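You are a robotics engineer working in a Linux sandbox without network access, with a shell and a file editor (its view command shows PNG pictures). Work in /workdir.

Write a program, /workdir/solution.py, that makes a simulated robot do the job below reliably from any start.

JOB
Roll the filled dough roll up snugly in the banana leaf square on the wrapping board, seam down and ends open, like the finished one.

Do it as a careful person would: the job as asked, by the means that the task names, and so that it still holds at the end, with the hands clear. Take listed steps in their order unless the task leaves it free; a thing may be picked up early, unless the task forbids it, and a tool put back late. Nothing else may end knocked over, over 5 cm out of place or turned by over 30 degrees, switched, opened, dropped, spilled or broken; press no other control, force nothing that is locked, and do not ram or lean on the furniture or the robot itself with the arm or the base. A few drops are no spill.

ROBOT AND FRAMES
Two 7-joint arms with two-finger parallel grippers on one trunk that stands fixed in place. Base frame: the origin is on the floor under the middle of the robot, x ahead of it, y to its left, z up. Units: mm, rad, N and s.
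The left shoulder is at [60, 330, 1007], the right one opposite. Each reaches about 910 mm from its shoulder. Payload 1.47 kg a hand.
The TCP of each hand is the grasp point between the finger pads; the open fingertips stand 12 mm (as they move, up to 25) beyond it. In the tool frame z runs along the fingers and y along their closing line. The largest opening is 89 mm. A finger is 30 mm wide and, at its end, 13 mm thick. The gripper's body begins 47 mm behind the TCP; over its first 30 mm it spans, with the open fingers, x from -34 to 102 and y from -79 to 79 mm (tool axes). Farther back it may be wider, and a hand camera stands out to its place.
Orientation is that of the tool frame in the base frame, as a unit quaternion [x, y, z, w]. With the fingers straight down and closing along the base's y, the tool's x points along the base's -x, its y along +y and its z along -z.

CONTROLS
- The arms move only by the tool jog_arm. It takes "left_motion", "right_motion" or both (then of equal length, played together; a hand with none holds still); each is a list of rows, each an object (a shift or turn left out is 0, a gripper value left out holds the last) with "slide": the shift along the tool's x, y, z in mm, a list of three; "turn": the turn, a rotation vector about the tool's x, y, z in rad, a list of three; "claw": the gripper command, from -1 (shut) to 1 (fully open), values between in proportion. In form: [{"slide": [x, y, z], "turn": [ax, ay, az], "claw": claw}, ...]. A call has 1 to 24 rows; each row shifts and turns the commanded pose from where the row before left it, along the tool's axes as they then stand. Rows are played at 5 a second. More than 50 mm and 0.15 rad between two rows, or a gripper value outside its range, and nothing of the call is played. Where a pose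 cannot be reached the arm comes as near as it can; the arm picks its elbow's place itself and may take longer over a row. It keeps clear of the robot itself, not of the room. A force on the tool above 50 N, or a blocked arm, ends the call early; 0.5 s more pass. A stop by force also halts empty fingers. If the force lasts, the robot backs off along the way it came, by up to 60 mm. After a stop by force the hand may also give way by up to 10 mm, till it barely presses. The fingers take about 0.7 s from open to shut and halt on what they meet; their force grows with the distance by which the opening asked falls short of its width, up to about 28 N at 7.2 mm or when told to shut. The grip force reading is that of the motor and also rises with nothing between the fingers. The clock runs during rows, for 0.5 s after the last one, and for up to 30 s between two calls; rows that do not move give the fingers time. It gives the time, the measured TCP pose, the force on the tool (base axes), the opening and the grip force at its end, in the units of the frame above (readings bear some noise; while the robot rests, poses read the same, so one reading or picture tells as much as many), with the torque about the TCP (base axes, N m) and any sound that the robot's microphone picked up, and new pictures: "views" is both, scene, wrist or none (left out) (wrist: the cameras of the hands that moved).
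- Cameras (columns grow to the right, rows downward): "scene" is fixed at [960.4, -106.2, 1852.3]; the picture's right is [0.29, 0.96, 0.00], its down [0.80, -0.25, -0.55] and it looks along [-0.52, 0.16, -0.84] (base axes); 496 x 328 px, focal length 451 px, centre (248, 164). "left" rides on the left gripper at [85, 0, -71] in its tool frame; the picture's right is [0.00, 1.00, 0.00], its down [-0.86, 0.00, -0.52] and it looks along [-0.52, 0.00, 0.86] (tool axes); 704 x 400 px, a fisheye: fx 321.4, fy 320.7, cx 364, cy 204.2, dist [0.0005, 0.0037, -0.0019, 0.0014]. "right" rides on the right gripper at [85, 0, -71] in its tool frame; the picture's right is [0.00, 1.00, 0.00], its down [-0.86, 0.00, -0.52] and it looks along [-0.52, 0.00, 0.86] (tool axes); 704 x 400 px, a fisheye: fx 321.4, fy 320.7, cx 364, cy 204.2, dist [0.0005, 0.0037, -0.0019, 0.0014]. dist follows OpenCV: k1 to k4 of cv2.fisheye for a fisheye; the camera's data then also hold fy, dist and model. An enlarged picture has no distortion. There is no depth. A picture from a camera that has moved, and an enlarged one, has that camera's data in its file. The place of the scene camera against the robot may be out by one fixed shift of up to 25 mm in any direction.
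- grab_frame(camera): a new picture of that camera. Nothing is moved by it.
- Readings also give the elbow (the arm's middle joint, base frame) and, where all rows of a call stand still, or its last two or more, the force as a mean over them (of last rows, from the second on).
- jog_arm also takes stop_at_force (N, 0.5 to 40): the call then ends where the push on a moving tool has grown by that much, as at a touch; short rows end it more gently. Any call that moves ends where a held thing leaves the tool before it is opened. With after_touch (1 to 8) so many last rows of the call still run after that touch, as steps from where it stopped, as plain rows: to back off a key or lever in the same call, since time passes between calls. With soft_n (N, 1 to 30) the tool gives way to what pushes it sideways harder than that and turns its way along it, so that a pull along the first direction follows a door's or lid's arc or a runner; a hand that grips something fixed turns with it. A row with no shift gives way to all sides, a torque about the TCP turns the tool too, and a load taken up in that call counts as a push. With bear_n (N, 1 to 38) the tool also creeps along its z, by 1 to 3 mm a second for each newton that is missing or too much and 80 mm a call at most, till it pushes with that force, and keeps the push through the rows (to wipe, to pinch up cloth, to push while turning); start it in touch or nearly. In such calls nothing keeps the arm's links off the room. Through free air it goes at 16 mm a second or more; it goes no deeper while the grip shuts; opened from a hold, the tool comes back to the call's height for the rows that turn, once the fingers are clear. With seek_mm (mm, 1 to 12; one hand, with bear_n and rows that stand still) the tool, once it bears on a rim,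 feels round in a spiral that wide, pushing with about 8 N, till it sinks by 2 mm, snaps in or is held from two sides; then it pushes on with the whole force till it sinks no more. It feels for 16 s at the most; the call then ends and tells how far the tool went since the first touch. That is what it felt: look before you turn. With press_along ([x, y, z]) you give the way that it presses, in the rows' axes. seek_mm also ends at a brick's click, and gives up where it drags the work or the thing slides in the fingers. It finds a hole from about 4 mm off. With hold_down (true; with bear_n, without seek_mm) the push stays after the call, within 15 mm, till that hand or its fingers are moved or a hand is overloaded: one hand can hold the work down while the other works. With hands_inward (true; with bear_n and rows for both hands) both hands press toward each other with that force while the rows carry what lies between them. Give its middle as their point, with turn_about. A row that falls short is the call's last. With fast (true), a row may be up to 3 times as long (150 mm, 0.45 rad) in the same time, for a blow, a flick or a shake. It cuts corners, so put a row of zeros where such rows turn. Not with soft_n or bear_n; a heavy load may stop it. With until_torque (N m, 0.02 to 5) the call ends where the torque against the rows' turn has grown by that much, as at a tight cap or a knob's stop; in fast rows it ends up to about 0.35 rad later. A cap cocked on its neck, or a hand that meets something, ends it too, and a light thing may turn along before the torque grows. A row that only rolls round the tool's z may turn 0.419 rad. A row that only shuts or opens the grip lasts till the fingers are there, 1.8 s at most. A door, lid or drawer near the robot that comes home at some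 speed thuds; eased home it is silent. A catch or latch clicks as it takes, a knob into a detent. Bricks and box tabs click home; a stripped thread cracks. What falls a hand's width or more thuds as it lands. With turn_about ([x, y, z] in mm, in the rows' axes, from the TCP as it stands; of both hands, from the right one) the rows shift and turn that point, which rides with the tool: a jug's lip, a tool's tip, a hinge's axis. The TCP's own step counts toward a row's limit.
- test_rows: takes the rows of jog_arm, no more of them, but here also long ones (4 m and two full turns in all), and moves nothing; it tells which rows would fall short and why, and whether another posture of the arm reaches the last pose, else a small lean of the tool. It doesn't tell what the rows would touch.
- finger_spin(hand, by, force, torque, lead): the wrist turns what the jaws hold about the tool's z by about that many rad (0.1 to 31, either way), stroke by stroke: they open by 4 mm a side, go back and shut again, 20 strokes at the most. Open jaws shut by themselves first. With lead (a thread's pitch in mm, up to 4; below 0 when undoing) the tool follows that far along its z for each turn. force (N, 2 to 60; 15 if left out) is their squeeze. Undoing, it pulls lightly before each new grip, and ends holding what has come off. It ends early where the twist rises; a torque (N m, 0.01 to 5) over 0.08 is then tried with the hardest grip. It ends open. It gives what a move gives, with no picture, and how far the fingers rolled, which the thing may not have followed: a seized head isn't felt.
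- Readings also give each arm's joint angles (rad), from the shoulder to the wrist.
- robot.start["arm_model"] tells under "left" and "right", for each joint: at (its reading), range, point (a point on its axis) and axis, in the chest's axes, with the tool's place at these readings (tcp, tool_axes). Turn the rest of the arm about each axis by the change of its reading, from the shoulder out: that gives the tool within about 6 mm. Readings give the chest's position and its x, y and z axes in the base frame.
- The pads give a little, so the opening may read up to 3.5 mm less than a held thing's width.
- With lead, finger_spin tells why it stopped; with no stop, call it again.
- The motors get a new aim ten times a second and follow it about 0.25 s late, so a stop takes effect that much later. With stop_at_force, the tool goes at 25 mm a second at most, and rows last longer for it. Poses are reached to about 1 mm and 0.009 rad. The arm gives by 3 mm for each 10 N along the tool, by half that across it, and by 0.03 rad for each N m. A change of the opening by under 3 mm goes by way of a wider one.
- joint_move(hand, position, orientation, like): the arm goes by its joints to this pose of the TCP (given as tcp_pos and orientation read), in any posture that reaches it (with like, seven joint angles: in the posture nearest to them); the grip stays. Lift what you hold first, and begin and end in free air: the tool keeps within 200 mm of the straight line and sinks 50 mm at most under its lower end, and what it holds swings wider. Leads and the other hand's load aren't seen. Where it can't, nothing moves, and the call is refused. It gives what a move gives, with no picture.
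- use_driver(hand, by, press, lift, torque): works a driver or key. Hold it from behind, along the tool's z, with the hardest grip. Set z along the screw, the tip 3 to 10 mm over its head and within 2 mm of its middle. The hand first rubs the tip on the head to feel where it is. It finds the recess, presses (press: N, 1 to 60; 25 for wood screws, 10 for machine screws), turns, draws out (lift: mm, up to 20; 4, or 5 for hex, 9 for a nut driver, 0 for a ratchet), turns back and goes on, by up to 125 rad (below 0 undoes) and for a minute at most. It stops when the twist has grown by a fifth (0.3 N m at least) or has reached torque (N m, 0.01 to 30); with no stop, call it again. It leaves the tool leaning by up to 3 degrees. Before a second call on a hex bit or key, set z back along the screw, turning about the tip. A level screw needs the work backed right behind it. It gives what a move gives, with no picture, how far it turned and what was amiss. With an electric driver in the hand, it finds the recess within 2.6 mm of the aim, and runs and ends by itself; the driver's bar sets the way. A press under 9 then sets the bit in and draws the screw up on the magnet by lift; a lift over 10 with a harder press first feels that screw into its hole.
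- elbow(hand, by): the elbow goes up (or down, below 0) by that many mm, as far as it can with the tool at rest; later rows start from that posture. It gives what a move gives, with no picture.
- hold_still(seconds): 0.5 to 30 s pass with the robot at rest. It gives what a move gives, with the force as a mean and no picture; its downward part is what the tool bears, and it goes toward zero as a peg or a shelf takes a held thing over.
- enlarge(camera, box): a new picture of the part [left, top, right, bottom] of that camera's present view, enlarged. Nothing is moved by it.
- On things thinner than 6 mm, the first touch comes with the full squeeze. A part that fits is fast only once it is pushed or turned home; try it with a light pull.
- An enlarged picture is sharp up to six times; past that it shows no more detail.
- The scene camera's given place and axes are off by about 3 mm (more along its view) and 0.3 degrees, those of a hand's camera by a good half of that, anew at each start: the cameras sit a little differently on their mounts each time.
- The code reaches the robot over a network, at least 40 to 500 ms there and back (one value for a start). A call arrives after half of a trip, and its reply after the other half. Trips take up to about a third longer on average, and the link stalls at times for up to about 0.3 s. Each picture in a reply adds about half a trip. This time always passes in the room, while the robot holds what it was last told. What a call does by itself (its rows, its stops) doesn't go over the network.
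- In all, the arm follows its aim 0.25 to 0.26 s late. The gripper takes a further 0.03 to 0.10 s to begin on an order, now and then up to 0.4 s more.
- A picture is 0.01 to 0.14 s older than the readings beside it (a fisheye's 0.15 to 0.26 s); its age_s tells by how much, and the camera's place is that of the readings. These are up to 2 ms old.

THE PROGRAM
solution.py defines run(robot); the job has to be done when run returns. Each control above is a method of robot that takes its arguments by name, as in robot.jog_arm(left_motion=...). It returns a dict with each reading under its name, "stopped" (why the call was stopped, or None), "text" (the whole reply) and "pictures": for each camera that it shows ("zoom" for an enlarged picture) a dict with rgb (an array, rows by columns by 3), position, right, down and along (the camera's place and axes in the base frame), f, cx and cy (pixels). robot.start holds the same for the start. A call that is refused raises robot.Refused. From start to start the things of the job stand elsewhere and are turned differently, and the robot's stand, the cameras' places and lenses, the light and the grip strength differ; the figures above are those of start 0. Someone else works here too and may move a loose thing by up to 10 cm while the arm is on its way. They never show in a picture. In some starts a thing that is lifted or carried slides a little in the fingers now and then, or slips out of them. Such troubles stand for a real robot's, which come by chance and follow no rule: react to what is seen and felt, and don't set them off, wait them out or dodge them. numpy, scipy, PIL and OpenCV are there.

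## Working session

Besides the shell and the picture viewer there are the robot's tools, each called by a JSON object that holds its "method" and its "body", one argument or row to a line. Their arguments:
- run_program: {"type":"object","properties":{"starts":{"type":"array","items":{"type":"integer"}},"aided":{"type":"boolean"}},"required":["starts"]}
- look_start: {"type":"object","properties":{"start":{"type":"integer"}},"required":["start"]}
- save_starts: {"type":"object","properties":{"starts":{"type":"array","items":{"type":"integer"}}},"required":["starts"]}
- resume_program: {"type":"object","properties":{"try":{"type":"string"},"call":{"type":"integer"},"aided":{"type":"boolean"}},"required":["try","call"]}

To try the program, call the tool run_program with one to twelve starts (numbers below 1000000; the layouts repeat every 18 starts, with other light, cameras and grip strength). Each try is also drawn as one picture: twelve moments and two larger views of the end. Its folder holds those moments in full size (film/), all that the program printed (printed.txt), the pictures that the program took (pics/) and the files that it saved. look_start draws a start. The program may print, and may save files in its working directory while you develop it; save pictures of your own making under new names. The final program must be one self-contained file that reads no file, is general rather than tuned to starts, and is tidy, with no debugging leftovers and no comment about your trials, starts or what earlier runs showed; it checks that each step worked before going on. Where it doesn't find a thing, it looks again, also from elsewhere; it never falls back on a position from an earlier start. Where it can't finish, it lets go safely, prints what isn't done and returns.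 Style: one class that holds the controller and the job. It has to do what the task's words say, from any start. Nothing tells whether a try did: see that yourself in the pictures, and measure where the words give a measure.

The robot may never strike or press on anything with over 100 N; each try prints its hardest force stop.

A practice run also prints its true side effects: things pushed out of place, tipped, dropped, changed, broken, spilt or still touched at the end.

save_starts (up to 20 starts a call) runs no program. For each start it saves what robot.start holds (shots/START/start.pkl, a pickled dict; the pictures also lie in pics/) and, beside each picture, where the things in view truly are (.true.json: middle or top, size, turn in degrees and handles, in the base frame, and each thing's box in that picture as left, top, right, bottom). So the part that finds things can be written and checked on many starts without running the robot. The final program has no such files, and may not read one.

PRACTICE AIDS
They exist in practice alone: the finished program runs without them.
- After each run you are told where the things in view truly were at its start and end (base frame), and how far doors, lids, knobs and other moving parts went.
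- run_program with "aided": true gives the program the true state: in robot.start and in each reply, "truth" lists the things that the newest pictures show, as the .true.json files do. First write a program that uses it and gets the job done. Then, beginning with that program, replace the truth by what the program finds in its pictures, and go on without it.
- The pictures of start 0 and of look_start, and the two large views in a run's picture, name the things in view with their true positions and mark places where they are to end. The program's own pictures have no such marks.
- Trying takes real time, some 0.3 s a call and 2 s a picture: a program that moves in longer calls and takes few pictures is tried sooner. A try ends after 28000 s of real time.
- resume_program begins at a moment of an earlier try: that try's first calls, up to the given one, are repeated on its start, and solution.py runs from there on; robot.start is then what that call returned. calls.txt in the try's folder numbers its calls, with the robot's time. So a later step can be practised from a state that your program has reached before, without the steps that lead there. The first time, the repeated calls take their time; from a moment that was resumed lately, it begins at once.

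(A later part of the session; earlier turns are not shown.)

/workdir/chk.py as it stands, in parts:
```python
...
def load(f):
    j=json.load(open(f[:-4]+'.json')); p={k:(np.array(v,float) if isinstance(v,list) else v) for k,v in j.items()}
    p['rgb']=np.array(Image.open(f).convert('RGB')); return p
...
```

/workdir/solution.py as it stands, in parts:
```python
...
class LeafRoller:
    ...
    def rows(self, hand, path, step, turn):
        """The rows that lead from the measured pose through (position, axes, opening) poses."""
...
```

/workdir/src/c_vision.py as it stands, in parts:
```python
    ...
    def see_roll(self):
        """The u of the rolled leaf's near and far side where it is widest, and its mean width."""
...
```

{"method": "run_program", "body": {
  "starts": [74,75,76,77,78,79,88,98,100,90,91,87]
}}

```text
start 74: the program ran to its end; ended at 362 s after 170 calls; force stops 0; side effects: none; picture: runs/081_start74/film.png
truly, at the start (base frame, mm): banana leaf square middle [638.0, -140.0, 818.0]; filled dough roll middle [450.0, 54.0, 813.0], turned -1.0 degrees; blue saucer middle [448.0, 83.0, 808.0], turned 145.0 degrees; starch tub lid middle [728.0, 92.0, 897.0], turned 135.0 degrees
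truly, at the end (base frame, mm): banana leaf square middle [614.0, -174.0, 829.0]; filled dough roll middle [613.0, -175.0, 827.0], turned -44.0 degrees; wrapping board middle [640.0, -138.0, 809.0], turned -45.0 degrees; blue saucer middle [448.0, 83.0, 808.0], turned 145.0 degrees; starch tub lid middle [728.0, 92.0, 897.0], turned 135.0 degrees; finished leaf roll middle [817.0, -308.0, 815.0], turned -53.0 degrees; white saucer middle [817.0, -308.0, 808.0], turned 135.0 degrees; starch tub middle [728.0, 92.0, 850.0], turned 135.0 degrees; steel mixing bowl middle [651.0, 297.0, 845.0], turned 135.0 degrees; bean tub lid middle [824.0, 209.0, 897.0], turned 135.0 degrees; bean tub middle [824.0, 209.0, 850.0], turned 135.0 degrees
The dough has shifted inside the leaf; gripping it again.
The roll lies closed on the board, seam down.

start 75: the program ran to its end; ended at 280 s after 128 calls; force stops 0; side effects: none; picture: runs/081_start75/film.png
truly, at the start (base frame, mm): banana leaf square middle [662.0, -61.0, 818.0]; filled dough roll middle [514.0, 119.0, 813.0], turned 112.0 degrees; blue saucer middle [489.0, 130.0, 808.0], turned 115.0 degrees; starch tub lid middle [728.0, 163.0, 897.0], turned 135.0 degrees; wrapping board middle [664.0, -59.0, 809.0], turned -44.0 degrees; steel mixing bowl middle [651.0, 368.0, 845.0], turned 135.0 degrees; starch tub middle [728.0, 163.0, 850.0], turned 135.0 degrees
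truly, at the end (base frame, mm): banana leaf square middle [633.0, -90.0, 830.0]; filled dough roll middle [635.0, -92.0, 827.0], turned -43.0 degrees; wrapping board middle [664.0, -59.0, 809.0], turned -44.0 degrees; blue saucer middle [489.0, 130.0, 808.0], turned 115.0 degrees; starch tub lid middle [728.0, 163.0, 897.0], turned 135.0 degrees; starch tub middle [728.0, 163.0, 850.0], turned 135.0 degrees; finished leaf roll middle [817.0, -237.0, 815.0], turned -53.0 degrees; white saucer middle [817.0, -237.0, 808.0], turned 135.0 degrees; bean tub lid middle [824.0, 279.0, 897.0], turned 135.0 degrees; steel mixing bowl middle [651.0, 368.0, 845.0], turned 135.0 degrees; bean tub middle [824.0, 279.0, 850.0], turned 135.0 degrees
The roll lies closed on the board, seam down.

start 76: the program ran to its end; ended at 328 s after 152 calls; force stops 0; side effects: none; picture: runs/081_start76/film.png
truly, at the start (base frame, mm): banana leaf square middle [636.0, -62.0, 818.0]; filled dough roll middle [520.0, 202.0, 808.0], turned 119.0 degrees; blue saucer middle [449.0, 140.0, 808.0], turned 139.0 degrees; starch tub lid middle [728.0, 163.0, 897.0], turned 135.0 degrees; wrapping board middle [638.0, -59.0, 809.0], turned -44.0 degrees; steel mixing bowl middle [651.0, 368.0, 845.0], turned 135.0 degrees; starch tub middle [728.0, 163.0, 850.0], turned 135.0 degrees
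truly, at the end (base frame, mm): banana leaf square middle [609.0, -91.0, 829.0]; filled dough roll middle [610.0, -93.0, 827.0], turned -44.0 degrees; wrapping board middle [638.0, -59.0, 809.0], turned -44.0 degrees; blue saucer middle [449.0, 140.0, 808.0], turned 139.0 degrees; starch tub lid middle [728.0, 163.0, 897.0], turned 135.0 degrees; starch tub middle [728.0, 163.0, 850.0], turned 135.0 degrees; finished leaf roll middle [817.0, -237.0, 815.0], turned -53.0 degrees; white saucer middle [817.0, -237.0, 808.0], turned 135.0 degrees; steel mixing bowl middle [651.0, 368.0, 845.0], turned 135.0 degrees; bean tub lid middle [824.0, 279.0, 897.0], turned 135.0 degrees; bean tub middle [824.0, 279.0, 850.0], turned 135.0 degrees
The dough is not in the hand; looking for it again.
The dough has shifted inside the leaf; gripping it again.
The roll lies closed on the board, seam down.

start 77: the program ran to its end; ended at 355 s after 155 calls; force stops 0; side effects: none; picture: runs/081_start77/film.png
truly, at the start (base frame, mm): banana leaf square middle [652.0, -128.0, 818.0]; filled dough roll middle [389.0, -14.0, 808.0], turned -65.0 degrees; blue saucer middle [470.0, 39.0, 808.0], turned 135.0 degrees; starch tub lid middle [728.0, 92.0, 897.0], turned 135.0 degrees; steel mixing bowl middle [651.0, 297.0, 845.0], turned 135.0 degrees
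truly, at the end (base frame, mm): banana leaf square middle [625.0, -157.0, 829.0]; filled dough roll middle [626.0, -159.0, 827.0], turned 142.0 degrees; wrapping board middle [654.0, -125.0, 809.0], turned -38.0 degrees; blue saucer middle [470.0, 39.0, 808.0], turned 135.0 degrees; starch tub lid middle [728.0, 92.0, 897.0], turned 135.0 degrees; finished leaf roll middle [817.0, -308.0, 815.0], turned -53.0 degrees; white saucer middle [817.0, -308.0, 808.0], turned 135.0 degrees; starch tub middle [728.0, 92.0, 850.0], turned 135.0 degrees; steel mixing bowl middle [651.0, 297.0, 845.0], turned 135.0 degrees; bean tub lid middle [824.0, 209.0, 897.0], turned 135.0 degrees; bean tub middle [824.0, 209.0, 850.0], turned 135.0 degrees
The dough has shifted inside the leaf; gripping it again.
The roll lies closed on the board, seam down.

start 78: the program ran to its end; ended at 439 s after 188 calls; force stops 0; side effects: none; picture: runs/081_start78/film.png
truly, at the start (base frame, mm): banana leaf square middle [628.0, -74.0, 818.0]; filled dough roll middle [356.0, 176.0, 808.0], turned -162.0 degrees; blue saucer middle [435.0, 74.0, 808.0], turned 135.0 degrees; starch tub lid middle [693.0, 127.0, 897.0], turned 135.0 degrees; steel mixing bowl middle [615.0, 332.0, 845.0], turned 135.0 degrees; wrapping board middle [630.0, -72.0, 809.0], turned -47.0 degrees; starch tub middle [693.0, 127.0, 850.0], turned 135.0 degrees
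truly, at the end (base frame, mm): banana leaf square middle [598.0, -100.0, 829.0]; filled dough roll middle [597.0, -101.0, 827.0], turned 134.0 degrees; wrapping board middle [630.0, -72.0, 809.0], turned -47.0 degrees; blue saucer middle [435.0, 74.0, 808.0], turned 135.0 degrees; starch tub lid middle [693.0, 127.0, 897.0], turned 135.0 degrees; starch tub middle [693.0, 127.0, 850.0], turned 135.0 degrees; finished leaf roll middle [781.0, -272.0, 815.0], turned -53.0 degrees; white saucer middle [781.0, -272.0, 808.0], turned 135.0 degrees; bean tub lid middle [788.0, 244.0, 897.0], turned 135.0 degrees; steel mixing bowl middle [615.0, 332.0, 845.0], turned 135.0 degrees; bean tub middle [788.0, 244.0, 850.0], turned 135.0 degrees
The dough is not in the hand; looking for it again.
The dough is not in the hand; looking for it again.
The dough has shifted inside the leaf; gripping it again.
The roll lies closed on the board, seam down.

start 79: the program ran to its end; ended at 300 s after 156 calls; force stops 0; side effects: none; picture: runs/081_start79/film.png
truly, at the start (base frame, mm): banana leaf square middle [615.0, -92.0, 818.0]; filled dough roll middle [498.0, 108.0, 813.0], turned 114.0 degrees; blue saucer middle [455.0, 86.0, 808.0], turned 137.0 degrees; wrapping board middle [617.0, -90.0, 809.0], turned -42.0 degrees; starch tub lid middle [693.0, 127.0, 897.0], turned 135.0 degrees; starch tub middle [693.0, 127.0, 850.0], turned 135.0 degrees; steel mixing bowl middle [615.0, 332.0, 845.0], turned 135.0 degrees
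truly, at the end (base frame, mm): banana leaf square middle [593.0, -127.0, 829.0]; filled dough roll middle [592.0, -127.0, 827.0], turned -41.0 degrees; wrapping board middle [617.0, -90.0, 809.0], turned -42.0 degrees; blue saucer middle [455.0, 86.0, 808.0], turned 137.0 degrees; starch tub lid middle [693.0, 127.0, 897.0], turned 135.0 degrees; finished leaf roll middle [781.0, -272.0, 815.0], turned -53.0 degrees; starch tub middle [693.0, 127.0, 850.0], turned 135.0 degrees; white saucer middle [781.0, -272.0, 808.0], turned 135.0 degrees; steel mixing bowl middle [615.0, 332.0, 845.0], turned 135.0 degrees; bean tub lid middle [788.0, 244.0, 897.0], turned 135.0 degrees; bean tub middle [788.0, 244.0, 850.0], turned 135.0 degrees
The roll lies closed on the board, seam down.

start 88: the program ran to its end; ended at 349 s after 167 calls; force stops 0; side effects: none; picture: runs/081_start88/film.png
truly, at the start (base frame, mm): banana leaf square middle [567.0, -65.0, 818.0]; filled dough roll middle [495.0, 193.0, 813.0], turned -121.0 degrees; blue saucer middle [460.0, 205.0, 808.0], turned 133.0 degrees; starch tub lid middle [658.0, 163.0, 897.0], turned 135.0 degrees; starch tub middle [658.0, 163.0, 850.0], turned 135.0 degrees; steel mixing bowl middle [580.0, 368.0, 845.0], turned 135.0 degrees; wrapping board middle [569.0, -63.0, 809.0], turned -47.0 degrees; bean tub lid middle [753.0, 279.0, 897.0], turned 135.0 degrees; bean tub middle [753.0, 279.0, 850.0], turned 135.0 degrees
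truly, at the end (base frame, mm): banana leaf square middle [538.0, -92.0, 829.0]; filled dough roll middle [538.0, -93.0, 827.0], turned 133.0 degrees; wrapping board middle [569.0, -63.0, 809.0], turned -47.0 degrees; starch tub lid middle [658.0, 163.0, 897.0], turned 135.0 degrees; blue saucer middle [460.0, 205.0, 808.0], turned 133.0 degrees; starch tub middle [658.0, 163.0, 850.0], turned 135.0 degrees; finished leaf roll middle [746.0, -237.0, 815.0], turned -53.0 degrees; white saucer middle [746.0, -237.0, 808.0], turned 135.0 degrees; steel mixing bowl middle [580.0, 368.0, 845.0], turned 135.0 degrees; bean tub lid middle [753.0, 279.0, 897.0], turned 135.0 degrees; bean tub middle [753.0, 279.0, 850.0], turned 135.0 degrees
The dough is not in the hand; looking for it again.
The roll lies closed on the board, seam down.

start 98: the program ran to its end; ended at 341 s after 156 calls; force stops 0; side effects: none; picture: runs/081_start98/film.png
truly, at the start (base frame, mm): banana leaf square middle [445.0, -141.0, 818.0]; filled dough roll middle [481.0, 163.0, 813.0], turned -176.0 degrees; wrapping board middle [448.0, -142.0, 809.0], turned -94.0 degrees; starch tub lid middle [630.0, -50.0, 897.0], turned 90.0 degrees; finished leaf roll middle [410.0, -395.0, 815.0], turned -98.0 degrees; starch tub middle [630.0, -50.0, 850.0], turned 90.0 degrees; blue saucer middle [494.0, 120.0, 808.0], turned 111.0 degrees; white saucer middle [410.0, -395.0, 808.0], turned 90.0 degrees; bean tub lid middle [780.0, -35.0, 897.0], turned 90.0 degrees; steel mixing bowl middle [720.0, 150.0, 845.0], turned 90.0 degrees; bean tub middle [780.0, -35.0, 850.0], turned 90.0 degrees
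truly, at the end (base frame, mm): banana leaf square middle [404.0, -154.0, 829.0]; filled dough roll middle [403.0, -152.0, 827.0], turned 87.0 degrees; wrapping board middle [448.0, -142.0, 809.0], turned -94.0 degrees; starch tub lid middle [630.0, -50.0, 897.0], turned 90.0 degrees; blue saucer middle [494.0, 120.0, 808.0], turned 111.0 degrees; starch tub middle [630.0, -50.0, 850.0], turned 90.0 degrees; finished leaf roll middle [410.0, -395.0, 815.0], turned -98.0 degrees; white saucer middle [410.0, -395.0, 808.0], turned 90.0 degrees; bean tub lid middle [780.0, -35.0, 897.0], turned 90.0 degrees; steel mixing bowl middle [720.0, 150.0, 845.0], turned 90.0 degrees; bean tub middle [780.0, -35.0, 850.0], turned 90.0 degrees
The roll lies closed on the board, seam down.

start 100: the program ran to its end; ended at 316 s after 170 calls; force stops 0; side effects: none; picture: runs/081_start100/film.png
truly, at the start (base frame, mm): banana leaf square middle [435.0, -150.0, 818.0]; filled dough roll middle [384.0, 150.0, 813.0], turned 57.0 degrees; blue saucer middle [406.0, 137.0, 808.0], turned 89.0 degrees; wrapping board middle [438.0, -150.0, 809.0], turned -106.0 degrees; starch tub lid middle [630.0, -50.0, 897.0], turned 90.0 degrees; finished leaf roll middle [410.0, -395.0, 815.0], turned -98.0 degrees; white saucer middle [410.0, -395.0, 808.0], turned 90.0 degrees; starch tub middle [630.0, -50.0, 850.0], turned 90.0 degrees; steel mixing bowl middle [720.0, 150.0, 845.0], turned 90.0 degrees; bean tub lid middle [780.0, -35.0, 897.0], turned 90.0 degrees
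truly, at the end (base frame, mm): banana leaf square middle [396.0, -143.0, 829.0]; filled dough roll middle [396.0, -141.0, 827.0], turned -107.0 degrees; wrapping board middle [438.0, -150.0, 809.0], turned -106.0 degrees; starch tub lid middle [630.0, -50.0, 897.0], turned 90.0 degrees; starch tub middle [630.0, -50.0, 850.0], turned 90.0 degrees; blue saucer middle [406.0, 137.0, 808.0], turned 89.0 degrees; finished leaf roll middle [410.0, -395.0, 815.0], turned -98.0 degrees; white saucer middle [410.0, -395.0, 808.0], turned 90.0 degrees; bean tub lid middle [780.0, -35.0, 897.0], turned 90.0 degrees; steel mixing bowl middle [720.0, 150.0, 845.0], turned 90.0 degrees; bean tub middle [780.0, -35.0, 850.0], turned 90.0 degrees
The dough has shifted inside the leaf; gripping it again.
The roll lies closed on the board, seam down.

start 90: the program ran to its end; ended at 286 s after 129 calls; force stops 0; side effects: none; picture: runs/081_start90/film.png
truly, at the start (base frame, mm): banana leaf square middle [597.0, 21.0, 818.0]; filled dough roll middle [439.0, 258.0, 813.0], turned -118.0 degrees; blue saucer middle [428.0, 241.0, 808.0], turned 124.0 degrees; wrapping board middle [599.0, 23.0, 809.0], turned -45.0 degrees; starch tub lid middle [658.0, 233.0, 897.0], turned 135.0 degrees; starch tub middle [658.0, 233.0, 850.0], turned 135.0 degrees; steel mixing bowl middle [580.0, 438.0, 845.0], turned 135.0 degrees
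truly, at the end (base frame, mm): banana leaf square middle [570.0, -10.0, 830.0]; filled dough roll middle [570.0, -11.0, 827.0], turned 136.0 degrees; wrapping board middle [599.0, 23.0, 809.0], turned -45.0 degrees; starch tub lid middle [658.0, 233.0, 897.0], turned 135.0 degrees; blue saucer middle [428.0, 241.0, 808.0], turned 124.0 degrees; starch tub middle [658.0, 233.0, 850.0], turned 135.0 degrees; finished leaf roll middle [746.0, -166.0, 815.0], turned -53.0 degrees; white saucer middle [746.0, -166.0, 808.0], turned 135.0 degrees; bean tub lid middle [753.0, 350.0, 897.0], turned 135.0 degrees; steel mixing bowl middle [580.0, 438.0, 845.0], turned 135.0 degrees; bean tub middle [753.0, 350.0, 850.0], turned 135.0 degrees
The roll lies closed on the board, seam down.

start 91: the program ran to its end; ended at 324 s after 153 calls; force stops 0; side effects: none; picture: runs/081_start91/film.png
truly, at the start (base frame, mm): banana leaf square middle [646.0, 17.0, 818.0]; filled dough roll middle [462.0, 147.0, 813.0], turned 34.0 degrees; blue saucer middle [463.0, 186.0, 808.0], turned 139.0 degrees; starch tub lid middle [728.0, 233.0, 897.0], turned 135.0 degrees; starch tub middle [728.0, 233.0, 850.0], turned 135.0 degrees; wrapping board middle [648.0, 19.0, 809.0], turned -41.0 degrees; steel mixing bowl middle [651.0, 438.0, 845.0], turned 135.0 degrees
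truly, at the end (base frame, mm): banana leaf square middle [622.0, -15.0, 829.0]; filled dough roll middle [621.0, -16.0, 827.0], turned -41.0 degrees; wrapping board middle [648.0, 19.0, 809.0], turned -41.0 degrees; blue saucer middle [463.0, 186.0, 808.0], turned 139.0 degrees; starch tub lid middle [728.0, 233.0, 897.0], turned 135.0 degrees; finished leaf roll middle [817.0, -166.0, 815.0], turned -53.0 degrees; starch tub middle [728.0, 233.0, 850.0], turned 135.0 degrees; white saucer middle [817.0, -166.0, 808.0], turned 135.0 degrees; steel mixing bowl middle [651.0, 438.0, 845.0], turned 135.0 degrees; bean tub lid middle [824.0, 350.0, 897.0], turned 135.0 degrees; bean tub middle [824.0, 350.0, 850.0], turned 135.0 degrees
The dough has shifted inside the leaf; gripping it again.
The roll lies closed on the board, seam down.

start 87: the program ran to its end; ended at 370 s after 174 calls; force stops 0; side effects: none; picture: runs/081_start87/film.png
truly, at the start (base frame, mm): banana leaf square middle [614.0, -174.0, 818.0]; filled dough roll middle [342.0, 28.0, 808.0], turned 63.0 degrees; blue saucer middle [435.0, 4.0, 808.0], turned 135.0 degrees; wrapping board middle [616.0, -172.0, 809.0], turned -42.0 degrees; starch tub lid middle [693.0, 57.0, 897.0], turned 135.0 degrees; steel mixing bowl middle [615.0, 262.0, 845.0], turned 135.0 degrees; starch tub middle [693.0, 57.0, 850.0], turned 135.0 degrees; finished leaf roll middle [781.0, -343.0, 815.0], turned -53.0 degrees
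truly, at the end (base frame, mm): banana leaf square middle [600.0, -213.0, 830.0]; filled dough roll middle [596.0, -212.0, 827.0], turned 137.0 degrees; wrapping board middle [616.0, -172.0, 809.0], turned -42.0 degrees; blue saucer middle [435.0, 4.0, 808.0], turned 135.0 degrees; starch tub lid middle [693.0, 57.0, 897.0], turned 135.0 degrees; finished leaf roll middle [781.0, -343.0, 815.0], turned -53.0 degrees; white saucer middle [781.0, -343.0, 808.0], turned 135.0 degrees; starch tub middle [693.0, 57.0, 850.0], turned 135.0 degrees; bean tub lid middle [788.0, 173.0, 897.0], turned 135.0 degrees; steel mixing bowl middle [615.0, 262.0, 845.0], turned 135.0 degrees; bean tub middle [788.0, 173.0, 850.0], turned 135.0 degrees
The dough has shifted inside the leaf; gripping it again.
The roll lies closed on the board, seam down.
```

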